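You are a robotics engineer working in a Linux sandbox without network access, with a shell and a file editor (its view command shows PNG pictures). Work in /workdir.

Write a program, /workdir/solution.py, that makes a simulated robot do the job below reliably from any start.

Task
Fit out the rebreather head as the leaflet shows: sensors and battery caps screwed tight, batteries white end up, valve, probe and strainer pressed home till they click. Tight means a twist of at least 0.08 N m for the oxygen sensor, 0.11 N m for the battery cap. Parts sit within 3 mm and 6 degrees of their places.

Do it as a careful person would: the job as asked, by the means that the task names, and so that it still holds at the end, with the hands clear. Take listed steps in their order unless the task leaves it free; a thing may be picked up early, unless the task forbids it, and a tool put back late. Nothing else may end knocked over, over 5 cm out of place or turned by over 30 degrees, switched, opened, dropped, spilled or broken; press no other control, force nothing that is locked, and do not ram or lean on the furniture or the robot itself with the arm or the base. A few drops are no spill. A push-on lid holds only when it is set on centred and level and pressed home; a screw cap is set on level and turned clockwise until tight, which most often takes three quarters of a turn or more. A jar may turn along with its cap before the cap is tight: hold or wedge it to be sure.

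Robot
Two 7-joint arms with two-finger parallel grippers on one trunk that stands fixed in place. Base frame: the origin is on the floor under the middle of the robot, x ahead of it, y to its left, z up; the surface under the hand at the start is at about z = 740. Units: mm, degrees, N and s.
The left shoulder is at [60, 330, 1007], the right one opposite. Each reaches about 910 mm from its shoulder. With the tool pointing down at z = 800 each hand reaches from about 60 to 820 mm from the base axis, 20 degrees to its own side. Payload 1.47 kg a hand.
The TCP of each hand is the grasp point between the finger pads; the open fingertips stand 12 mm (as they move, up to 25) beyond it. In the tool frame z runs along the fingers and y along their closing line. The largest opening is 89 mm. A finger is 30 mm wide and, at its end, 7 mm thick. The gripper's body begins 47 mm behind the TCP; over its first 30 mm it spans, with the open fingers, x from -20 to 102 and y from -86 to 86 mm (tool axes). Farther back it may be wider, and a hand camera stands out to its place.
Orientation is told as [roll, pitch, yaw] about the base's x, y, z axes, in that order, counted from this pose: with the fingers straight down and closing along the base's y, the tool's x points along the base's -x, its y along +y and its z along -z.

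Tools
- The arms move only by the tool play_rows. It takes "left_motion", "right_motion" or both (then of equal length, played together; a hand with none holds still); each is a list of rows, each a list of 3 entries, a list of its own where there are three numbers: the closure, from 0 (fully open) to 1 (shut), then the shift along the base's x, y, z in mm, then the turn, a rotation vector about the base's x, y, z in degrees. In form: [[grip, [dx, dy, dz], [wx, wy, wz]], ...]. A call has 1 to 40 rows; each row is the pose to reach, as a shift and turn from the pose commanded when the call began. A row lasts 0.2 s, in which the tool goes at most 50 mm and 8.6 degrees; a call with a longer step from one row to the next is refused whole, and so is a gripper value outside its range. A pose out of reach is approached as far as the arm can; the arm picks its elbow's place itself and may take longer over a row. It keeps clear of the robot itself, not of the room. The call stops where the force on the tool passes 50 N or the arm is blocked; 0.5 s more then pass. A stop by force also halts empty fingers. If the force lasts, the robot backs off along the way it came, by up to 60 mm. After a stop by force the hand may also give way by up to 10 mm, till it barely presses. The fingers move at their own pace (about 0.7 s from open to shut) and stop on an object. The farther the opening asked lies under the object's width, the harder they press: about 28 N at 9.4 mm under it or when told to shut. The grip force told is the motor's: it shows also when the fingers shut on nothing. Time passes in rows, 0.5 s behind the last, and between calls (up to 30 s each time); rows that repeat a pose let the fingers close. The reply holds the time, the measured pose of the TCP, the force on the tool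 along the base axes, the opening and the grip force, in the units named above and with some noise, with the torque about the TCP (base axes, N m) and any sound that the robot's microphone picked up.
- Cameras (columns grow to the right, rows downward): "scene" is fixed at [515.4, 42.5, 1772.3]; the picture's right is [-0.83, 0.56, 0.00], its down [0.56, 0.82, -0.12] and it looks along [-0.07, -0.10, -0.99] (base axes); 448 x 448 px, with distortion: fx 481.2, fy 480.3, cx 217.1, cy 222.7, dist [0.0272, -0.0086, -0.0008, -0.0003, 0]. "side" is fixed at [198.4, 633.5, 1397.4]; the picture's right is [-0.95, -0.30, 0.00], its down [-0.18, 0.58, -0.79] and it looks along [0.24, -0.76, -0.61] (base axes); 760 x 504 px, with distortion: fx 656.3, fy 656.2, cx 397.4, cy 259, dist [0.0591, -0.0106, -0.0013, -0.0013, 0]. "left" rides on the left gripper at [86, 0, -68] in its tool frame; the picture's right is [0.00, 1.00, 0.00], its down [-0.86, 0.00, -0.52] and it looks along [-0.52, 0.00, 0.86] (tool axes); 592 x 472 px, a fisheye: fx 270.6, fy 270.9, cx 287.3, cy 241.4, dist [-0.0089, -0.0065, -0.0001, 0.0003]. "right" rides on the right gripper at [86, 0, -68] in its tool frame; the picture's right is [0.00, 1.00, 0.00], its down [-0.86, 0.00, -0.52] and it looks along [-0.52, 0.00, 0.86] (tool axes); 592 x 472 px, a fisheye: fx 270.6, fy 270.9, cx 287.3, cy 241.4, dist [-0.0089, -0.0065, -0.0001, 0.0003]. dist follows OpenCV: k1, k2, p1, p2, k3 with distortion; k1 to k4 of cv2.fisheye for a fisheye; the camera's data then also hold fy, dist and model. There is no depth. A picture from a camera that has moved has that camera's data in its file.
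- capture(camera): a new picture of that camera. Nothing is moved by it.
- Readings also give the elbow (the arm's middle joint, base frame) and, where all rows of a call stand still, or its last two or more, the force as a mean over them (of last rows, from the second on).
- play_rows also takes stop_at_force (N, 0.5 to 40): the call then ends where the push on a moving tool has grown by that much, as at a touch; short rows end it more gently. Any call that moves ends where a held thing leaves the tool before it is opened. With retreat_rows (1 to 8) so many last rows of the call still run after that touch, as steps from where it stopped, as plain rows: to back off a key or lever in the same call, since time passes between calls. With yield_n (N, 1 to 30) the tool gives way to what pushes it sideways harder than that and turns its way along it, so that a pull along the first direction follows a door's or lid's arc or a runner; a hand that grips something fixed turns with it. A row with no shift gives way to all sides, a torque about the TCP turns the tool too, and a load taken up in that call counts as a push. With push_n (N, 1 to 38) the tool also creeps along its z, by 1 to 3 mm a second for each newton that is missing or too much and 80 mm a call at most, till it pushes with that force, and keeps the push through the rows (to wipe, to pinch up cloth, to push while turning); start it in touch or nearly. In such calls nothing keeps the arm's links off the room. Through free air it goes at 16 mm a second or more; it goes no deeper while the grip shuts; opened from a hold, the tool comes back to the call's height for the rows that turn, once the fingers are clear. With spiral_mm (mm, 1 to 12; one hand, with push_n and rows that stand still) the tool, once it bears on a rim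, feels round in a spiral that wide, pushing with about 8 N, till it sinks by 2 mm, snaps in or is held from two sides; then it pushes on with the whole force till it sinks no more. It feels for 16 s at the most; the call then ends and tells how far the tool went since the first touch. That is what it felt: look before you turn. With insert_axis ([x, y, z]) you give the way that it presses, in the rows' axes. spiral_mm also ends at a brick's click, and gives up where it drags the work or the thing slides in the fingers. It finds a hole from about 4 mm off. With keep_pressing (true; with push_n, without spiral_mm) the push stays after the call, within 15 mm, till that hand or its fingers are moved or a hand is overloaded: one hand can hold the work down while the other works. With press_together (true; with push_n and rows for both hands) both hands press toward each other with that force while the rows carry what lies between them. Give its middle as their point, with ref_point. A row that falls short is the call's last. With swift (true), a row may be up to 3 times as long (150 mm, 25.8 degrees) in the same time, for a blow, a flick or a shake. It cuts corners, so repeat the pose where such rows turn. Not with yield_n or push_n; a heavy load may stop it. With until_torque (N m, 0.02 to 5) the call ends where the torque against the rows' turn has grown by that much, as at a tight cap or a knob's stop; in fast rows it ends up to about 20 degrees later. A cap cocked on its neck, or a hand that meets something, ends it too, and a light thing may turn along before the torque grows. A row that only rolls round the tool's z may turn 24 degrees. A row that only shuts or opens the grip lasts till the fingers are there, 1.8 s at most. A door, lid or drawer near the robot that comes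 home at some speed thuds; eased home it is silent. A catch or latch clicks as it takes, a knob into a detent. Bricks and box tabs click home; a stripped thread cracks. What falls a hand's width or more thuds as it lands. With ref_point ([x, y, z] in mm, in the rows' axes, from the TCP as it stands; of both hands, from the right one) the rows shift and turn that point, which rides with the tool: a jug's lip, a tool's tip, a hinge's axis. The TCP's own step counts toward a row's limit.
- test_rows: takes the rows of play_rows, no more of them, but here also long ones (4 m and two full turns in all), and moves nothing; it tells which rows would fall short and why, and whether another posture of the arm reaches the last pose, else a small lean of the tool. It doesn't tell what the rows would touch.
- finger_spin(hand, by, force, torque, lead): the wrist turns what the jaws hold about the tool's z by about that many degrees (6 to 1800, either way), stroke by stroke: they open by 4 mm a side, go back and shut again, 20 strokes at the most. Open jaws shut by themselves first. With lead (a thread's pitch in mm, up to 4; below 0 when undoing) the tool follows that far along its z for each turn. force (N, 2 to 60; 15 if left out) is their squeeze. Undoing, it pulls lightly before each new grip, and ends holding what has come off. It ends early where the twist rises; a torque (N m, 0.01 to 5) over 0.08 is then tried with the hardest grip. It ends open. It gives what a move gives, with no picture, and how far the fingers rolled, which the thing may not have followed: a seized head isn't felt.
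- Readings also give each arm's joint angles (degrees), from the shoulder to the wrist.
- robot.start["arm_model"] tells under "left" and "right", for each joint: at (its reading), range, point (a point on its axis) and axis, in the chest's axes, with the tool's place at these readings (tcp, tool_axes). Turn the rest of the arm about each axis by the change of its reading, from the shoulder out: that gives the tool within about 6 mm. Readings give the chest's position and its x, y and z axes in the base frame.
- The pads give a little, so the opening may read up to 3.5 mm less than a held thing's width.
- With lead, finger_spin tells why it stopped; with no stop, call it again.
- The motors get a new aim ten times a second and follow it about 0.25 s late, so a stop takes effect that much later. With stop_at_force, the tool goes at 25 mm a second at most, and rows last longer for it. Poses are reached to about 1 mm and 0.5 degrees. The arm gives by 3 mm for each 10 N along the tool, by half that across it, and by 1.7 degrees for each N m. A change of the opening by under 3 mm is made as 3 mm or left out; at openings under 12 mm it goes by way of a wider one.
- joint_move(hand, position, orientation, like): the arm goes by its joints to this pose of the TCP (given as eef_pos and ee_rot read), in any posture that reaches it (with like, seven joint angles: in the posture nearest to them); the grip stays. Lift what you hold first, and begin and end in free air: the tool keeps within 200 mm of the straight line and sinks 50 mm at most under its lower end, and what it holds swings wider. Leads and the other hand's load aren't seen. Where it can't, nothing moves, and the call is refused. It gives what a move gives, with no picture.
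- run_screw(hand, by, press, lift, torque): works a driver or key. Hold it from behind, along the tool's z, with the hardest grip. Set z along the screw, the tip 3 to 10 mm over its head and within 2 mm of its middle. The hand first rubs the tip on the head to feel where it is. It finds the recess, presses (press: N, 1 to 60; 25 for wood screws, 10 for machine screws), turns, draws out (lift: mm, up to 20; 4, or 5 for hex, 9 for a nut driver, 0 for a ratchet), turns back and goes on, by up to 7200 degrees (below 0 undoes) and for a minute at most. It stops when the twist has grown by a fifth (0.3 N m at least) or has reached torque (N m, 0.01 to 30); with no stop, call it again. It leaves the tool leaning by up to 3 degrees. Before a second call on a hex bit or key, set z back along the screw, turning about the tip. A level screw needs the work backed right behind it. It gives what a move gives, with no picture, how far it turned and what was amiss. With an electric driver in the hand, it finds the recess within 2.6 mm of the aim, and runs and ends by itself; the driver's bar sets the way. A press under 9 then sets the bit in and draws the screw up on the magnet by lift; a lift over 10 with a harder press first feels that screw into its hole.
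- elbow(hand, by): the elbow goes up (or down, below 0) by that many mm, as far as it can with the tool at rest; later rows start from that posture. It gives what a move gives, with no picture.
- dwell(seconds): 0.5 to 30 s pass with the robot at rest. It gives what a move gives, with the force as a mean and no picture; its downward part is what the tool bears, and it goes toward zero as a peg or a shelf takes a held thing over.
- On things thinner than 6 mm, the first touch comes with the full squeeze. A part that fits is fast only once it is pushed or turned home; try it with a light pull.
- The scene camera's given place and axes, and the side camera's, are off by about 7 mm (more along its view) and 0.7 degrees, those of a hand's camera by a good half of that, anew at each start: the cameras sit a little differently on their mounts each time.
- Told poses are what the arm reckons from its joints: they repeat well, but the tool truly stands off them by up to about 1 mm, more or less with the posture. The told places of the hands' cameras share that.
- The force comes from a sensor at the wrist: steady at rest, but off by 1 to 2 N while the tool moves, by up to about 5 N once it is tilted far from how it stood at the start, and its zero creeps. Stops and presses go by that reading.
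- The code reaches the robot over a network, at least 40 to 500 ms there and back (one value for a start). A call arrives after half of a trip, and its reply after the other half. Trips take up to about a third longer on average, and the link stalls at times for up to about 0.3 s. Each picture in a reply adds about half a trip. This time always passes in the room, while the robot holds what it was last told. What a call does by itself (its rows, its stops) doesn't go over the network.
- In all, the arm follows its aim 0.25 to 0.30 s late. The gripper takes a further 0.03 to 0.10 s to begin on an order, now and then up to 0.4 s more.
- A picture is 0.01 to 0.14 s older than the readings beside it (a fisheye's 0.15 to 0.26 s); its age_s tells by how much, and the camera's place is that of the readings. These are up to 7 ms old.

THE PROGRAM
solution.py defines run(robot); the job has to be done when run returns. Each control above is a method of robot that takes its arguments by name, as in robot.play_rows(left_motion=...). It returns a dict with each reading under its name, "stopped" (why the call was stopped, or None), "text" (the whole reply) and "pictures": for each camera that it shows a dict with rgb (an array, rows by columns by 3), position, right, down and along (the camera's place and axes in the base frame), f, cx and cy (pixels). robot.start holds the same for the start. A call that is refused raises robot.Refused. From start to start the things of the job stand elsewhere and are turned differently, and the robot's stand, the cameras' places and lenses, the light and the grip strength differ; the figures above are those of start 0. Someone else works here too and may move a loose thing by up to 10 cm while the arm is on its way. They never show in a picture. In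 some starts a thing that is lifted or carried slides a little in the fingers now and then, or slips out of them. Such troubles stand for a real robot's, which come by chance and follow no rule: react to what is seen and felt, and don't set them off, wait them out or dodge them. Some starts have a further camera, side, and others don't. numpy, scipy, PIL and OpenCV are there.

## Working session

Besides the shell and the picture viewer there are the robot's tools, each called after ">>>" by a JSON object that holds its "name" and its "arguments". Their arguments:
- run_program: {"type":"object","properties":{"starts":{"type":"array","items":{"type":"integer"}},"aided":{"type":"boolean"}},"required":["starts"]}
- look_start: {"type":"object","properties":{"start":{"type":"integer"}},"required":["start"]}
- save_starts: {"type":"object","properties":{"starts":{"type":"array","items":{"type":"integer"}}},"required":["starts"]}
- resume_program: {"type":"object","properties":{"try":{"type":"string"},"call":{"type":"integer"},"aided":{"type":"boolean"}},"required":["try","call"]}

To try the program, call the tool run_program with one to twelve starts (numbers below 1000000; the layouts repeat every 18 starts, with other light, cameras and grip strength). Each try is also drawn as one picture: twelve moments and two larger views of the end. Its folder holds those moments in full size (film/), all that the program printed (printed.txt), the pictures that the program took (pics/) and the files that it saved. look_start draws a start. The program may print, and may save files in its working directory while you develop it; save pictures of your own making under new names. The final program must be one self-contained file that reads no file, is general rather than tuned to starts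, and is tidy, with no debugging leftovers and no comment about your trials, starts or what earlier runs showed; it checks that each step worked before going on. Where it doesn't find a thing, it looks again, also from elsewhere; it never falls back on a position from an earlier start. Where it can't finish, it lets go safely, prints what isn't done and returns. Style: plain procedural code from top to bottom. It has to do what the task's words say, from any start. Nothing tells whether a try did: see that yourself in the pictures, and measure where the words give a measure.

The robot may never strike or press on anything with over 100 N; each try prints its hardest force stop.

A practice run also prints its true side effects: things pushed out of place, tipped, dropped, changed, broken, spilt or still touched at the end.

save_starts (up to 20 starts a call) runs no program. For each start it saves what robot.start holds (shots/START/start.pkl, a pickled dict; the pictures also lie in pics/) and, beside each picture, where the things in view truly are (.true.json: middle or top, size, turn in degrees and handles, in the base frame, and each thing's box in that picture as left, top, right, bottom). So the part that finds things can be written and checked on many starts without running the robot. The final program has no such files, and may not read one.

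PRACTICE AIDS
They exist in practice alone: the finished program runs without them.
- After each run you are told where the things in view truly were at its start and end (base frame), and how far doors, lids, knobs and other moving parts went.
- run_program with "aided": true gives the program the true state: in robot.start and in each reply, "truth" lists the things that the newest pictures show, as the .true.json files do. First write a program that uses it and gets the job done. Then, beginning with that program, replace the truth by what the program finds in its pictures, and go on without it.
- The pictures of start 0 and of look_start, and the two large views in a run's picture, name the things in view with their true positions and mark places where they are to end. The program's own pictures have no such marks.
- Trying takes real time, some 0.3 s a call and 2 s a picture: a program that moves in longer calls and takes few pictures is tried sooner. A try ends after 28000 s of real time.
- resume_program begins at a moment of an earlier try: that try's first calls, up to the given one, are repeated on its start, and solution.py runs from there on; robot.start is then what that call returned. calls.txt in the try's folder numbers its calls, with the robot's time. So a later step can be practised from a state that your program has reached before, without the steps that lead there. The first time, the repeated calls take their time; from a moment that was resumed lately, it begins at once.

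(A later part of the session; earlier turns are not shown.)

```bash
cd /workdir && cat mt.py | head -70; grep -n "^def load" -A4 *.py | grep -v "^sol" | head -30
```

```text
"""mock test of the whole flow with stub vision and collision checks"""
import os; os.environ['OMP_NUM_THREADS']=os.environ['OPENBLAS_NUM_THREADS']='1'
exec(open('/workdir/off.py').read())
from mock import Mock
from multiprocessing import Pool
import traceback,io,contextlib
W=pickle.load(open('worlds.pkl','rb')); W.update(pickle.load(open('rworlds.pkl','rb')))
G=globals()
W.update({400+k:w for k,w in pickle.load(open('real_worlds.pkl','rb')).items()})
for n in (0,1,2,3,4,5,6,7,8,11,12,13):
    w=W[200+n]=pickle.loads(pickle.dumps(W[n])); w['skip']=6
    w['loose']=[end_for_end(p) if p['kind'] in('cap','strainer','battery','tube') and p['axes'][2,2]>.98 else p for p in w['loose'] if p['kind'] not in('sensor','bar','valve','probe')]
    w['fitted']={p:PLACES[p][4] for p in list(PLACES)[:6]}
    w=W[300+n]=pickle.loads(pickle.dumps(W[n])); world.clear(); world.update(w); w['skip']=11; L=[]
    for p in w['loose']:
        if p['kind'] in('sleeve','strainer'):
            ax=frame(heading(n*47.),UP); q=dict(p,axes=ax,position=middle(p)-ax[:,2]*height(p['kind'])/2); s=shell(q); q['position']=q['position']-UP*(s[:,2]-ground(s)).min(); L.append(q)
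    w['loose']=L; w['fitted']={p:PLACES[p][4] for p in list(PLACES)[:11]}

look=lambda hand:None
track_head=lambda v:None
follow_side_hold=lambda h,v:None
follow_top_hold=lambda v:None
fit=lambda p,*a,**k:dict(p,edges=1,colour=1)
rough_poses=lambda *a:[]
best_fit=lambda *a:None
clear_views=lambda v,p:v
wrong_way_round=lambda *a:False
seen_in_place=lambda *a:True
clicked=lambda:True
survey=lambda p:None
ST={}
def stack(): return [f.name for f in traceback.extract_stack() if f.filename.startswith('/workdir/src')]
_close=close_on
def close_on(hand,hold,pose):
    ST['closing']=(hand,hold['width']); _close(hand,hold,pose); ST['closing']=None
_set_in=set_in
def set_in(hand,place):
    ST['place']=place; _set_in(hand,place); ST['place']=None
def wrap(n):
    f=G[n]
    def g(*a):
        print(n,[x for x in a if isinstance(x,str)],end='; '); return f(*a)
    G[n]=g
for n in('rearrange','reset_posture'): wrap(n)
_put=put_down
def put_down(h):
    t=time.time(); hold=world['held'][h]; _put(h); p=world['loose'][-1]; pl=[q for q in PLACES if PLACES[q][0]==p['kind'] and q not in world['fitted']][0]; print('[hold',hold['position'].round(1),hold['axes'][:,2].round(2),hold['width'],'self %.1f'%clearance(shell(hold),[(np.zeros(3),np.eye(3))],hold['width']+7),'axis',p['axes'][:,2].round(1).tolist(),'ahead %.1f]'%plan([p],ways_to(pl))[0],end=' '); print('put',h,p['kind'],(middle(p)-world['board'][:3])[:2].round().tolist(),'%.1fs'%(time.time()-t),end='; ')
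def hook(s,h,k):
    w=s.r[h+'_gripper_width']
    if h in world['held']: w=max(w,world['held'][h]['width'])
    if ST.get('closing') and ST['closing'][0]==h: w=max(w,ST['closing'][1])
    s.r[h+'_gripper_width']=w
    stop=False
    if k.get('stop_at_force') and h in world['held']:
        part=in_base(world['held'][h],s.P[h],s.R[h])
        d=(world['head'][2]+PLACES[ST['place']][3]-part['position'][2]) if ST.get('place') else 751-shell(part)[:,2].min()
        if d>0: s.P[h]=s.P[h]+d*UP; s.r['stopped']='force'; stop=True
    st=arm_strain(h,s.P[h],s.R[h])
    if st[0]>651 or abs(st[1])>170 or st[2]<20: ST['msgs'].setdefault(('reach',h,tuple(stack()[2:-2])),np.round(st).tolist())
    if (k.get('swift') or not k.get('stop_at_force')) and not k.get('push_n'):
        pts=obstacles(s.P[h],radius=260)
        c=clearance(pts,[(s.P[h],s.R[h])],w) if w>5 else 15
        if c<(4 if k.get('swift') else 1) and 'close_on' not in stack(): ST['msgs'].setdefault(('near',h,tuple(stack()[2:-2])),(round(c,1),s.P[h].round().tolist()))
        o=other(h); c=clearance(placed(hand_shell(round(s.r[o+'_gripper_width'])),s.P[o],s.R[o]),[(s.P[h],s.R[h])],w)
        if c<(14 if k.get('swift') else 1): ST['msgs'].setdefault(('hands',h,tuple(stack()[2:-2])),(round(c,1),s.P[h].round().tolist()))
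    return stop
def one(n):
    out=io.StringIO(); ST.clear(); ST['msgs']={}; t=time.time()
    with contextlib.redirect_stdout(out):
off.py:21:def load(s):
off.py-22-    V=raw(f'{9 if s<9 else 10:03d}_start{s}'); restore(V[-1]); T={}
off.py-23-    for v in V:
off.py-24-        for t in v['truth']:
off.py-25-            if t['name'] in NAMES: T[t['name'],tuple(t['centre'])]=t
--
--
--
--
--
--
--
--
tools_cam.py:19:def load(png):
tools_cam.py-20-    p=json.load(open(png[:-4]+'.json'))
tools_cam.py-21-    p={k:(np.array(v) if isinstance(v,list) else v) for k,v in p.items()}
tools_cam.py-22-    p['rgb']=cv2.imread(png)[:,:,::-1].copy()
tools_cam.py-23-    return p
```

```bash
cd /workdir && sed -i 's/^clicked=lambda:True$/clicked=lambda:True\npress=lambda *a:10/' mt.py && timeout 500 python mt.py "[402,406]" 2>&1 | tail -8 | cut -c1-300; cmp solution.py sol_044.py && echo clean
```

```text
402 sim 991 cpu 98: rearrange []; [hold [39.8  0.  20. ] [-1.  0.  0.] 15 self 3.8 axis [-0.7, 0.7, 0.0] ahead 5.3] put left probe [50.0, 150.0] 7.4s; 
406 sim 967 cpu 89: 
clean
```

>>> {"name": "run_program", "arguments": {"starts": [900003,900013,900017,900000,900006,900010,900011,900014,900015,900008,900012,900016]}}

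```text
start 900003: the program ran to its end; ended at 1265 s after 317 calls; force stops 0; side effects: none; picture: runs/045_start900003/film.png
truly, at the start (base frame, mm): sensor contact bar middle [540.0, 115.0, 769.0], turned -90.0 degrees; battery middle [611.0, -343.0, 783.0], turned 129.0 degrees; battery middle [378.0, -329.0, 749.0], turned -90.0 degrees; centre tube middle [651.0, 189.0, 791.0], turned 81.0 degrees; water trap sleeve middle [421.0, -150.0, 769.0], turned -152.0 degrees; oxygen sensor middle [600.0, 127.0, 766.0], turned 67.0 degrees; oxygen sensor middle [644.0, 57.0, 766.0], turned -59.0 degrees; oxygen sensor middle [415.0, 171.0, 765.0], turned 74.0 degrees; battery cap middle [395.0, 18.0, 757.0], turned 92.0 degrees; battery cap middle [557.0, -295.0, 765.0], turned -69.0 degrees; solenoid valve middle [442.0, -248.0, 764.0], turned -26.0 degrees; temperature probe middle [584.0, -197.0, 758.0], turned 75.0 degrees; strainer cap middle [675.0, -260.0, 759.0], turned 153.0 degrees; rebreather head middle [580.0, -80.0, 797.0], turned -90.0 degrees; rebreather job board middle [555.0, -80.0, 754.0], turned -90.0 degrees
truly, at the end (base frame, mm): sensor contact bar middle [476.0, -55.0, 787.0], turned -177.0 degrees; battery middle [611.0, -343.0, 783.0], turned 129.0 degrees; battery middle [378.0, -329.0, 749.0], turned -90.0 degrees; centre tube middle [651.0, 189.0, 791.0], turned 81.0 degrees; water trap sleeve middle [421.0, -150.0, 769.0], turned -152.0 degrees; oxygen sensor middle [538.0, -136.0, 819.0], turned 147.0 degrees; oxygen sensor middle [538.0, -80.0, 819.0], turned 91.0 degrees; oxygen sensor middle [538.0, -24.0, 819.0], turned 132.0 degrees; battery cap middle [395.0, 18.0, 757.0], turned 92.0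 degrees; battery cap middle [557.0, -295.0, 765.0], turned -69.0 degrees; solenoid valve middle [442.0, -248.0, 764.0], turned -26.0 degrees; temperature probe middle [584.0, -197.0, 758.0], turned 75.0 degrees; strainer cap middle [675.0, -260.0, 759.0], turned 153.0 degrees; blue hose middle [703.0, -505.0, 744.0]; red hose middle [702.0, -623.0, 744.0]
contact bar (the bar slipped out of the right hand)
contact bar (no bar is to be seen)
contact bar (no bar is to be seen)
contact bar (the bar is not where it was)
contact bar (the bar is not where it was)
contact bar (the bar is not where it was)
contact bar (no bar is to be seen)
contact bar (the bar is not where it was)
Not done: contact bar, valve, probe, left battery, right battery, left cap, right cap, tube, sleeve, strainer

start 900013: the program ran to its end; ended at 1413 s after 464 calls; force stops 0; side effects: none; picture: runs/045_start900013/film.png
truly, at the start (base frame, mm): sensor contact bar middle [490.0, 215.0, 769.0], turned -90.0 degrees; battery middle [387.0, -148.0, 783.0], turned -18.0 degrees; battery middle [502.0, -200.0, 783.0], turned -80.0 degrees; centre tube middle [641.0, 269.0, 791.0], turned 179.0 degrees; water trap sleeve middle [566.0, 275.0, 769.0], turned 116.0 degrees; oxygen sensor middle [634.0, 177.0, 766.0], turned -30.0 degrees; oxygen sensor middle [554.0, 168.0, 766.0], turned 66.0 degrees; oxygen sensor middle [313.0, 46.0, 754.0], turned 49.0 degrees; battery cap middle [630.0, -119.0, 765.0], turned -158.0 degrees; battery cap middle [370.0, -14.0, 765.0], turned -82.0 degrees; solenoid valve middle [439.0, -181.0, 764.0], turned 116.0 degrees; temperature probe middle [620.0, -185.0, 759.0], turned -14.0 degrees; strainer cap middle [653.0,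 -232.0, 757.0], turned 35.0 degrees; rebreather head middle [530.0, 20.0, 797.0], turned -90.0 degrees; rebreather job board middle [505.0, 20.0, 754.0], turned -90.0 degrees
truly, at the end (base frame, mm): sensor contact bar middle [488.0, 20.0, 839.0], turned -90.0 degrees; battery middle [558.0, -35.0, 823.0], turned -1.0 degrees; battery middle [558.0, 74.0, 823.0], turned -58.0 degrees; centre tube middle [541.0, 19.0, 831.0], turned 154.0 degrees; water trap sleeve middle [541.0, 19.0, 829.0], turned 39.0 degrees; oxygen sensor middle [488.0, 76.0, 819.0], turned 122.0 degrees; oxygen sensor middle [488.0, 20.0, 819.0], turned -141.0 degrees; oxygen sensor middle [488.0, -36.0, 819.0], turned 130.0 degrees; battery cap middle [558.0, 74.0, 847.0], turned -135.0 degrees; battery cap middle [558.0, -34.0, 847.0], turned -101.0 degrees; solenoid valve middle [596.0, 42.0, 819.0], turned 28.0 degrees; temperature probe middle [596.0, -4.0, 816.0], turned -131.0 degrees; strainer cap middle [541.0, 19.0, 867.0], turned 80.0 degrees; red hose middle [652.0, -523.0, 744.0]; blue hose middle [652.0, -405.0, 744.0]
valve (the valve slipped out of the right hand)
valve (the right hand missed the valve)
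The head is fitted out.

start 900017: the program ran to its end; ended at 1731 s after 492 calls; force stops 0; side effects: none; picture: runs/045_start900017/film.png
truly, at the start (base frame, mm): sensor contact bar middle [640.0, 115.0, 769.0], turned -90.0 degrees; battery middle [637.0, -322.0, 783.0], turned 164.0 degrees; battery middle [771.0, -205.0, 783.0], turned 56.0 degrees; centre tube middle [757.0, 187.0, 791.0], turned -107.0 degrees; water trap sleeve middle [681.0, -214.0, 769.0], turned 153.0 degrees; oxygen sensor middle [499.0, 64.0, 759.0], turned 156.0 degrees; oxygen sensor middle [750.0, 93.0, 766.0], turned -20.0 degrees; oxygen sensor middle [517.0, 118.0, 765.0], turned 73.0 degrees; battery cap middle [727.0, -303.0, 765.0], turned -48.0 degrees; battery cap middle [485.0, -148.0, 757.0], turned 93.0 degrees; solenoid valve middle [522.0, -342.0, 763.0], turned 23.0 degrees; temperature probe middle [599.0, -298.0, 758.0], turned 15.0 degrees; strainer cap middle [547.0, -97.0, 759.0], turned -113.0 degrees
truly, at the end (base frame, mm): sensor contact bar middle [638.0, -80.0, 839.0], turned -90.0 degrees; battery middle [708.0, -134.0, 823.0], turned -174.0 degrees; battery middle [708.0, -26.0, 823.0], turned 71.0 degrees; centre tube middle [691.0, -80.0, 831.0], turned -165.0 degrees; water trap sleeve middle [691.0, -80.0, 829.0], turned -73.0 degrees; oxygen sensor middle [637.0, -80.0, 819.0], turned 144.0 degrees; oxygen sensor middle [637.0, -136.0, 819.0], turned 128.0 degrees; oxygen sensor middle [637.0, -24.0, 819.0], turned 133.0 degrees; battery cap middle [707.0, -26.0, 847.0], turned -65.0 degrees; battery cap middle [707.0, -134.0, 847.0], turned 176.0 degrees; solenoid valve middle [745.0, -58.0, 820.0],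 turned -131.0 degrees; temperature probe middle [745.0, -104.0, 816.0], turned 101.0 degrees; strainer cap middle [691.0, -80.0, 867.0], turned 129.0 degrees
probe (the right hand missed the probe)
probe (the right hand missed the probe)
probe (the right hand missed the probe)
The head is fitted out.

start 900000: the program ran to its end; ended at 1339 s after 421 calls; force stops 0; side effects: none; picture: runs/045_start900000/film.png
truly, at the start (base frame, mm): sensor contact bar middle [490.0, 165.0, 769.0], turned -90.0 degrees; battery middle [468.0, -179.0, 783.0], turned 85.0 degrees; battery middle [368.0, -49.0, 783.0], turned 29.0 degrees; centre tube middle [539.0, 209.0, 791.0], turned -173.0 degrees; water trap sleeve middle [562.0, 106.0, 769.0], turned 156.0 degrees; oxygen sensor middle [412.0, -73.0, 766.0], turned 74.0 degrees; oxygen sensor middle [630.0, 127.0, 766.0], turned 125.0 degrees; oxygen sensor middle [374.0, 206.0, 765.0], turned 92.0 degrees; battery cap middle [543.0, -176.0, 765.0], turned -81.0 degrees; battery cap middle [383.0, -145.0, 765.0], turned -54.0 degrees; solenoid valve middle [519.0, -232.0, 764.0], turned -31.0 degrees; temperature probe middle [556.0, -224.0, 759.0], turned -19.0 degrees; strainer cap middle [615.0, -298.0, 759.0], turned 79.0 degrees; rebreather head middle [530.0, -30.0, 797.0], turned -90.0 degrees; rebreather job board middle [505.0, -30.0, 754.0], turned -90.0 degrees; rebreather head leaflet middle [776.0, -103.0, 873.0], turned -87.0 degrees
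truly, at the end (base frame, mm): sensor contact bar middle [488.0, -30.0, 839.0], turned -90.0 degrees; battery middle [558.0, -84.0, 823.0], turned 98.0 degrees; battery middle [558.0, 24.0, 823.0], turned 48.0 degrees; centre tube middle [541.0, -31.0, 831.0], turned 166.0 degrees; water trap sleeve middle [542.0, -31.0, 829.0], turned 109.0 degrees; oxygen sensor middle [488.0, -87.0, 819.0], turned 158.0 degrees; oxygen sensor middle [488.0, -31.0, 819.0], turned -13.0 degrees; oxygen sensor middle [487.0, 25.0, 819.0], turned 144.0 degrees; battery cap middle [558.0, -84.0, 847.0], turned -73.0 degrees; battery cap middle [557.0, 24.0, 847.0], turned -57.0 degrees; solenoid valve middle [596.0, -8.0, 819.0], turned -174.0 degrees; temperature probe middle [596.0, -54.0, 817.0], turned -117.0 degrees; strainer cap middle [541.0, -31.0, 867.0], turned 103.0 degrees; blue hose middle [652.0, -455.0, 744.0]; red hose middle [652.0, -573.0, 744.0]
middle sensor (the sensor is not where it was)
The head is fitted out.

start 900006: the program ran to its end; ended at 1341 s after 405 calls; force stops 0; side effects: none; picture: runs/045_start900006/film.png
truly, at the start (base frame, mm): sensor contact bar middle [590.0, 65.0, 769.0], turned -90.0 degrees; battery middle [548.0, -443.0, 749.0], turned 0.0 degrees; battery middle [568.0, -314.0, 783.0], turned 54.0 degrees; centre tube middle [726.0, 237.0, 758.0], turned 160.0 degrees; water trap sleeve middle [710.0, 27.0, 769.0], turned 173.0 degrees; oxygen sensor middle [480.0, 151.0, 765.0], turned 23.0 degrees; oxygen sensor middle [474.0, 43.0, 766.0], turned -40.0 degrees; oxygen sensor middle [635.0, -3.0, 766.0], turned -104.0 degrees; battery cap middle [735.0, -399.0, 765.0], turned -112.0 degrees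; battery cap middle [468.0, -300.0, 765.0], turned 55.0 degrees; solenoid valve middle [618.0, -370.0, 764.0], turned -134.0 degrees; temperature probe middle [496.0, -92.0, 758.0], turned 25.0 degrees; strainer cap middle [700.0, -276.0, 759.0], turned -55.0 degrees; rebreather head middle [630.0, -130.0, 797.0], turned -90.0 degrees; rebreather job board middle [605.0, -130.0, 754.0], turned -90.0 degrees
truly, at the end (base frame, mm): sensor contact bar middle [589.0, -129.0, 839.0], turned -90.0 degrees; battery middle [658.0, -184.0, 823.0], turned -142.0 degrees; battery middle [658.0, -76.0, 823.0], turned 74.0 degrees; centre tube middle [641.0, -130.0, 831.0], turned 94.0 degrees; water trap sleeve middle [641.0, -130.0, 829.0], turned -128.0 degrees; oxygen sensor middle [588.0, -74.0, 819.0], turned 133.0 degrees; oxygen sensor middle [588.0, -186.0, 819.0], turned 98.0 degrees; oxygen sensor middle [588.0, -130.0, 819.0], turned 135.0 degrees; battery cap middle [658.0, -76.0, 847.0], turned -90.0 degrees; battery cap middle [658.0, -184.0, 847.0], turned 59.0 degrees; solenoid valve middle [696.0, -108.0, 819.0], turned -117.0 degrees; temperature probe middle [696.0, -154.0, 817.0], turned 99.0 degrees; strainer cap middle [641.0, -130.0, 867.0], turned -35.0 degrees
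The head is fitted out.

start 900010: the program ran to its end; ended at 1360 s after 432 calls; force stops 0; side effects: none; picture: runs/045_start900010/film.png
truly, at the start (base frame, mm): sensor contact bar middle [540.0, 215.0, 769.0], turned -90.0 degrees; battery middle [498.0, -212.0, 783.0], turned -169.0 degrees; battery middle [634.0, -156.0, 783.0], turned 2.0 degrees; centre tube middle [433.0, 258.0, 791.0], turned -78.0 degrees; water trap sleeve middle [652.0, 189.0, 769.0], turned -132.0 degrees; oxygen sensor middle [422.0, 95.0, 765.0], turned -7.0 degrees; oxygen sensor middle [437.0, 39.0, 765.0], turned -42.0 degrees; oxygen sensor middle [437.0, 181.0, 765.0], turned -140.0 degrees; battery cap middle [451.0, -55.0, 765.0], turned 3.0 degrees; battery cap middle [724.0, -231.0, 757.0], turned -86.0 degrees; solenoid valve middle [628.0, -205.0, 763.0], turned 135.0 degrees; temperature probe middle [580.0, -97.0, 758.0], turned 92.0 degrees; strainer cap middle [534.0, -128.0, 759.0], turned 63.0 degrees; rebreather head middle [580.0, 20.0, 797.0], turned -90.0 degrees; rebreather job board middle [555.0, 20.0, 754.0], turned -90.0 degrees
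truly, at the end (base frame, mm): sensor contact bar middle [539.0, 20.0, 839.0], turned -90.0 degrees; battery middle [608.0, -34.0, 823.0], turned -152.0 degrees; battery middle [608.0, 74.0, 823.0], turned 13.0 degrees; centre tube middle [592.0, 20.0, 831.0], turned -101.0 degrees; water trap sleeve middle [592.0, 20.0, 829.0], turned 154.0 degrees; oxygen sensor middle [538.0, 76.0, 819.0], turned 131.0 degrees; oxygen sensor middle [538.0, 20.0, 819.0], turned 134.0 degrees; oxygen sensor middle [538.0, -36.0, 819.0], turned -125.0 degrees; battery cap middle [608.0, 74.0, 847.0], turned 14.0 degrees; battery cap middle [608.0, -34.0, 847.0], turned -16.0 degrees; solenoid valve middle [646.0, 42.0, 819.0], turned -153.0 degrees; temperature probe middle [646.0, -4.0, 817.0], turned -174.0 degrees; strainer cap middle [592.0, 20.0, 867.0], turned 73.0 degrees; red hose middle [702.0, -523.0, 744.0]; blue hose middle [702.0, -405.0, 744.0]
The head is fitted out.

start 900011: the program ran to its end; ended at 1361 s after 396 calls; force stops 0; side effects: none; picture: runs/045_start900011/film.png
truly, at the start (base frame, mm): sensor contact bar middle [540.0, 215.0, 769.0], turned -90.0 degrees; battery middle [418.0, -11.0, 783.0], turned -84.0 degrees; battery middle [430.0, -167.0, 783.0], turned 113.0 degrees; centre tube middle [638.0, 380.0, 758.0], turned 158.0 degrees; water trap sleeve middle [419.0, 42.0, 769.0], turned -174.0 degrees; oxygen sensor middle [505.0, 236.0, 766.0], turned -53.0 degrees; oxygen sensor middle [675.0, 177.0, 766.0], turned -22.0 degrees; oxygen sensor middle [501.0, 326.0, 755.0], turned 19.0 degrees; battery cap middle [430.0, 110.0, 765.0], turned 33.0 degrees; battery cap middle [658.0, -215.0, 765.0],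 turned 44.0 degrees; solenoid valve middle [549.0, -216.0, 764.0], turned 70.0 degrees; temperature probe middle [428.0, -67.0, 758.0], turned 80.0 degrees; strainer cap middle [633.0, -148.0, 759.0], turned 111.0 degrees; rebreather head middle [580.0, 20.0, 797.0], turned -90.0 degrees; rebreather job board middle [555.0, 20.0, 754.0], turned -90.0 degrees
truly, at the end (base frame, mm): sensor contact bar middle [539.0, 19.0, 839.0], turned -90.0 degrees; battery middle [608.0, 74.0, 823.0], turned -57.0 degrees; battery middle [608.0, -34.0, 823.0], turned 124.0 degrees; centre tube middle [592.0, 20.0, 831.0], turned 106.0 degrees; water trap sleeve middle [592.0, 20.0, 829.0], turned -125.0 degrees; oxygen sensor middle [538.0, -36.0, 819.0], turned -59.0 degrees; oxygen sensor middle [538.0, 20.0, 819.0], turned 130.0 degrees; oxygen sensor middle [538.0, 76.0, 819.0], turned -154.0 degrees; battery cap middle [608.0, -34.0, 847.0], turned 11.0 degrees; battery cap middle [608.0, 74.0, 847.0], turned 67.0 degrees; solenoid valve middle [646.0, 42.0, 819.0], turned -94.0 degrees; temperature probe middle [646.0, -4.0, 816.0], turned 131.0 degrees; strainer cap middle [592.0, 20.0, 867.0], turned 124.0 degrees; red hose middle [702.0, -523.0, 744.0]; blue hose middle [702.0, -405.0, 744.0]
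The head is fitted out.

start 900014: the program ran to its end; ended at 1384 s after 395 calls; force stops 0; side effects: none; picture: runs/045_start900014/film.png
truly, at the start (base frame, mm): sensor contact bar middle [490.0, 65.0, 769.0], turned -90.0 degrees; battery middle [390.0, -110.0, 783.0], turned -130.0 degrees; battery middle [382.0, -257.0, 783.0], turned 168.0 degrees; centre tube middle [560.0, 93.0, 791.0], turned -179.0 degrees; water trap sleeve middle [588.0, 7.0, 769.0], turned -175.0 degrees; oxygen sensor middle [374.0, 64.0, 766.0], turned 1.0 degrees; oxygen sensor middle [375.0, -16.0, 766.0], turned 28.0 degrees; oxygen sensor middle [600.0, 187.0, 754.0], turned 87.0 degrees; battery cap middle [626.0, -389.0, 765.0], turned 153.0 degrees; battery cap middle [577.0, -436.0, 756.0], turned -168.0 degrees; solenoid valve middle [420.0, -373.0, 778.0], turned 90.0 degrees; temperature probe middle [393.0, -152.0, 759.0], turned -32.0 degrees; strainer cap middle [595.0, -303.0, 759.0], turned -180.0 degrees; rebreather head middle [530.0, -130.0, 797.0], turned -90.0 degrees; rebreather job board middle [505.0, -130.0, 754.0], turned -90.0 degrees; blue hose middle [653.0, -555.0, 744.0]
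truly, at the end (base frame, mm): sensor contact bar middle [488.0, -129.0, 839.0], turned -90.0 degrees; battery middle [558.0, -76.0, 823.0], turned -119.0 degrees; battery middle [558.0, -184.0, 823.0], turned 176.0 degrees; centre tube middle [541.0, -130.0, 831.0], turned 169.0 degrees; water trap sleeve middle [541.0, -131.0, 829.0], turned 138.0 degrees; oxygen sensor middle [488.0, -186.0, 819.0], turned 124.0 degrees; oxygen sensor middle [488.0, -130.0, 819.0], turned 148.0 degrees; oxygen sensor middle [488.0, -74.0, 819.0], turned -137.0 degrees; battery cap middle [558.0, -76.0, 847.0], turned -166.0 degrees; battery cap middle [558.0, -184.0, 847.0], turned -175.0 degrees; solenoid valve middle [596.0, -108.0, 819.0], turned 118.0 degrees; temperature probe middle [596.0, -154.0, 816.0], turned 101.0 degrees; strainer cap middle [541.0, -130.0, 867.0], turned -162.0 degrees; blue hose middle [653.0, -555.0, 744.0]; red hose middle [652.0, -673.0, 744.0]
contact bar (the bar slipped out of the right hand)
The head is fitted out.

start 900015: the program ran to its end; ended at 1363 s after 471 calls; force stops 0; side effects: none; picture: runs/045_start900015/film.png
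truly, at the start (base frame, mm): sensor contact bar middle [490.0, 215.0, 769.0], turned -90.0 degrees; battery middle [379.0, -167.0, 783.0], turned -6.0 degrees; battery middle [411.0, -302.0, 749.0], turned -1.0 degrees; centre tube middle [390.0, 241.0, 791.0], turned -89.0 degrees; water trap sleeve middle [368.0, -6.0, 769.0], turned -111.0 degrees; oxygen sensor middle [635.0, 303.0, 765.0], turned 1.0 degrees; oxygen sensor middle [433.0, 173.0, 766.0], turned -67.0 degrees; oxygen sensor middle [343.0, 170.0, 755.0], turned -172.0 degrees; battery cap middle [540.0, -103.0, 765.0], turned -161.0 degrees; battery cap middle [613.0, -225.0, 765.0], turned -42.0 degrees; solenoid valve middle [450.0, -251.0, 763.0], turned 10.0 degrees; temperature probe middle [550.0, -197.0, 758.0], turned 70.0 degrees; strainer cap middle [484.0, -183.0, 759.0], turned 123.0 degrees; rebreather head middle [530.0, 20.0, 797.0], turned -90.0 degrees; rebreather job board middle [505.0, 20.0, 754.0], turned -90.0 degrees
truly, at the end (base frame, mm): sensor contact bar middle [488.0, 21.0, 839.0], turned -90.0 degrees; battery middle [558.0, 74.0, 823.0], turned 8.0 degrees; battery middle [558.0, -33.0, 823.0], turned -27.0 degrees; centre tube middle [541.0, 20.0, 831.0], turned -102.0 degrees; water trap sleeve middle [542.0, 20.0, 829.0], turned -71.0 degrees; oxygen sensor middle [488.0, 76.0, 819.0], turned 143.0 degrees; oxygen sensor middle [488.0, 20.0, 819.0], turned -136.0 degrees; oxygen sensor middle [488.0, -36.0, 819.0], turned -69.0 degrees; battery cap middle [558.0, 74.0, 847.0], turned -136.0 degrees; battery cap middle [558.0, -34.0, 847.0], turned -18.0 degrees; solenoid valve middle [596.0, 42.0, 819.0], turned -144.0 degrees; temperature probe middle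 [596.0, -4.0, 817.0], turned 132.0 degrees; strainer cap middle [541.0, 20.0, 867.0], turned 142.0 degrees; red hose middle [652.0, -523.0, 744.0]; blue hose middle [652.0, -405.0, 744.0]
valve (the valve slipped out of the left hand)
The head is fitted out.

start 900008: the program ran to its end; ended at 1223 s after 397 calls; force stops 0; side effects: none; picture: runs/045_start900008/film.png
truly, at the start (base frame, mm): sensor contact bar middle [540.0, 165.0, 769.0], turned -90.0 degrees; battery middle [382.0, -41.0, 749.0], turned -90.0 degrees; battery middle [456.0, -73.0, 783.0], turned -146.0 degrees; centre tube middle [445.0, 12.0, 791.0], turned -152.0 degrees; water trap sleeve middle [620.0, 125.0, 769.0], turned 90.0 degrees; oxygen sensor middle [679.0, 209.0, 765.0], turned 110.0 degrees; oxygen sensor middle [470.0, 153.0, 778.0], turned -90.0 degrees; oxygen sensor middle [620.0, 183.0, 766.0], turned -156.0 degrees; battery cap middle [503.0, -219.0, 765.0], turned -137.0 degrees; battery cap middle [438.0, -172.0, 765.0], turned -83.0 degrees; solenoid valve middle [642.0, -300.0, 763.0], turned -167.0 degrees; temperature probe middle [457.0, -127.0, 758.0], turned -112.0 degrees; strainer cap middle [657.0, -221.0, 759.0], turned 93.0 degrees; rebreather head middle [580.0, -30.0, 797.0], turned -90.0 degrees; rebreather job board middle [555.0, -30.0, 754.0], turned -90.0 degrees; rebreather head leaflet middle [839.0, -86.0, 873.0], turned -83.0 degrees
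truly, at the end (base frame, mm): sensor contact bar middle [539.0, -30.0, 839.0], turned -90.0 degrees; battery middle [609.0, -84.0, 823.0], turned 8.0 degrees; battery middle [609.0, 24.0, 823.0], turned -129.0 degrees; centre tube middle [592.0, -30.0, 831.0], turned -165.0 degrees; water trap sleeve middle [592.0, -30.0, 829.0], turned 16.0 degrees; oxygen sensor middle [538.0, -30.0, 819.0], turned 133.0 degrees; oxygen sensor middle [538.0, 26.0, 819.0], turned -97.0 degrees; oxygen sensor middle [538.0, -86.0, 819.0], turned 134.0 degrees; battery cap middle [608.0, 24.0, 847.0], turned -124.0 degrees; battery cap middle [608.0, -84.0, 847.0], turned -156.0 degrees; solenoid valve middle [646.0, -8.0, 819.0], turned -132.0 degrees; temperature probe middle [646.0, -54.0, 817.0], turned 131.0 degrees; strainer cap middle [592.0, -30.0, 867.0], turned 116.0 degrees; blue hose middle [702.0, -455.0, 744.0]; red hose middle [702.0, -573.0, 744.0]
The head is fitted out.

start 900012: the program ran to its end; ended at 1261 s after 404 calls; force stops 0; side effects: none; picture: runs/045_start900012/film.png
truly, at the start (base frame, mm): sensor contact bar middle [590.0, 165.0, 769.0], turned -90.0 degrees; battery middle [430.0, 123.0, 749.0], turned -92.0 degrees; battery middle [429.0, -249.0, 749.0], turned -90.0 degrees; centre tube middle [725.0, 245.0, 791.0], turned -74.0 degrees; water trap sleeve middle [716.0, 162.0, 769.0], turned -102.0 degrees; oxygen sensor middle [435.0, 10.0, 754.0], turned -179.0 degrees; oxygen sensor middle [553.0, 196.0, 765.0], turned -35.0 degrees; oxygen sensor middle [637.0, 186.0, 766.0], turned 49.0 degrees; battery cap middle [682.0, -162.0, 765.0], turned -1.0 degrees; battery cap middle [624.0, -245.0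, 765.0], turned -109.0 degrees; solenoid valve middle [566.0, -420.0, 753.0], turned -89.0 degrees; temperature probe middle [666.0, -307.0, 758.0], turned 34.0 degrees; strainer cap middle [697.0, -221.0, 759.0], turned 171.0 degrees; rebreather head middle [630.0, -30.0, 797.0], turned -90.0 degrees; rebreather job board middle [605.0, -30.0, 754.0], turned -90.0 degrees; red hose middle [752.0, -573.0, 744.0]
truly, at the end (base frame, mm): sensor contact bar middle [589.0, -30.0, 839.0], turned -90.0 degrees; battery middle [659.0, 24.0, 823.0], turned 71.0 degrees; battery middle [658.0, -84.0, 823.0], turned -59.0 degrees; centre tube middle [641.0, -30.0, 831.0], turned -121.0 degrees; water trap sleeve middle [642.0, -30.0, 829.0], turned -162.0 degrees; oxygen sensor middle [588.0, -30.0, 819.0], turned -49.0 degrees; oxygen sensor middle [588.0, -86.0, 819.0], turned 168.0 degrees; oxygen sensor middle [588.0, 26.0, 819.0], turned 136.0 degrees; battery cap middle [658.0, 24.0, 847.0], turned -34.0 degrees; battery cap middle [658.0, -84.0, 847.0], turned -98.0 degrees; solenoid valve middle [696.0, -8.0, 819.0], turned 7.0 degrees; temperature probe middle [696.0, -54.0, 816.0], turned -109.0 degrees; strainer cap middle [641.0, -30.0, 867.0], turned -171.0 degrees
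The head is fitted out.

start 900016: the program ran to its end; ended at 1280 s after 415 calls; force stops 0; side effects: none; picture: runs/045_start900016/film.png
truly, at the start (base frame, mm): sensor contact bar middle [540.0, 115.0, 769.0], turned -90.0 degrees; battery middle [428.0, -302.0, 783.0], turned -10.0 degrees; battery middle [463.0, -169.0, 783.0], turned -83.0 degrees; centre tube middle [665.0, 273.0, 758.0], turned 167.0 degrees; water trap sleeve middle [481.0, 217.0, 765.0], turned 64.0 degrees; oxygen sensor middle [679.0, 74.0, 766.0], turned -9.0 degrees; oxygen sensor middle [441.0, -35.0, 766.0], turned 10.0 degrees; oxygen sensor middle [401.0, 31.0, 759.0], turned 159.0 degrees; battery cap middle [686.0, -336.0, 765.0], turned -143.0 degrees; battery cap middle [452.0, -118.0, 765.0], turned -100.0 degrees; solenoid valve middle [494.0, -348.0, 764.0], turned 71.0 degrees; temperature probe middle [430.0, -236.0, 759.0], turned -28.0 degrees; strainer cap middle [566.0, -308.0, 759.0], turned 55.0 degrees; rebreather head middle [580.0, -80.0, 797.0], turned -90.0 degrees; rebreather job board middle [555.0, -80.0, 754.0], turned -90.0 degrees
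truly, at the end (base frame, mm): sensor contact bar middle [538.0, -80.0, 839.0], turned -90.0 degrees; battery middle [608.0, -134.0, 823.0], turned 7.0 degrees; battery middle [608.0, -26.0, 823.0], turned -78.0 degrees; centre tube middle [592.0, -80.0, 831.0], turned 74.0 degrees; water trap sleeve middle [592.0, -80.0, 829.0], turned -34.0 degrees; oxygen sensor middle [538.0, -80.0, 819.0], turned 131.0 degrees; oxygen sensor middle [538.0, -24.0, 819.0], turned -141.0 degrees; oxygen sensor middle [538.0, -136.0, 819.0], turned -112.0 degrees; battery cap middle [608.0, -26.0, 847.0], turned -109.0 degrees; battery cap middle [608.0, -134.0, 847.0], turned -110.0 degrees; solenoid valve middle [646.0, -58.0, 820.0], turned -151.0 degrees; temperature probe middle [646.0, -104.0, 817.0], turned 100.0 degrees; strainer cap middle [592.0, -80.0, 867.0], turned 84.0 degrees; blue hose middle [703.0, -505.0, 744.0]; red hose middle [702.0, -623.0, 744.0]
right sensor (no sensor is to be seen)
The head is fitted out.
```

```bash
cd /workdir; python chk_bat.py 045; ls runs/045_start900003/pics | grep png | tr '\n' ' '
```

```text
000_left.png 000_right.png 000_scene.png 000_side.png 002_left.png 003_right.png 007_left.png 010_left.png 012_left.png 015_left.png 017_left.png 021_right.png 024_right.png 026_right.png 029_right.png 033_left.png 034_right.png 037_left.png 038_right.png 040_left.png 041_right.png 045_left.png 053_left.png 062_left.png 063_right.png 073_right.png 075_right.png 082_right.png 087_right.png 091_left.png 093_left.png 106_left.png 107_right.png 116_right.png 118_right.png 124_right.png 132_right.png 135_left.png 137_left.png 145_left.png 146_right.png 159_right.png 161_right.png 168_right.png 174_right.png 176_right.png 179_right.png 188_left.png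 189_right.png 191_left.png 192_right.png 194_left.png 195_right.png 198_left.png 199_right.png 201_left.png 202_right.png 204_left.png 205_right.png 207_left.png 208_right.png 211_left.png 212_right.png 214_left.png 215_right.png 217_left.png 218_right.png 223_left.png 224_right.png 226_left.png 227_right.png 229_left.png 230_right.png 233_left.png 234_right.png 236_left.png 237_right.png 239_left.png 240_right.png 242_left.png 243_right.png 246_left.png 247_right.png 249_left.png 250_right.png 252_left.png 253_right.png 258_left.png 259_right.png 261_left.png 262_right.png 264_left.png 265_right.png 268_right.png 271_right.png 275_left.png 276_right.png 278_left.png 279_right.png 281_left.png 282_right.png 286_right.png 288_right.png 292_left.png 293_right.png 295_left.png 296_right.png 298_left.png 299_right.png 303_right.png 305_right.png 309_left.png 310_right.png 312_left.png 313_right.png 315_left.png 316_right.png 319_left.png 320_right.png 322_left.png 323_right.png 325_left.png 326_right.png 328_left.png 329_right.png 331_left.png 332_right.png 334_left.png 335_right.png 337_left.png 338_right.png 343_left.png 344_right.png 346_left.png 347_right.png 349_left.png 350_right.png 353_right.png 355_right.png 
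```

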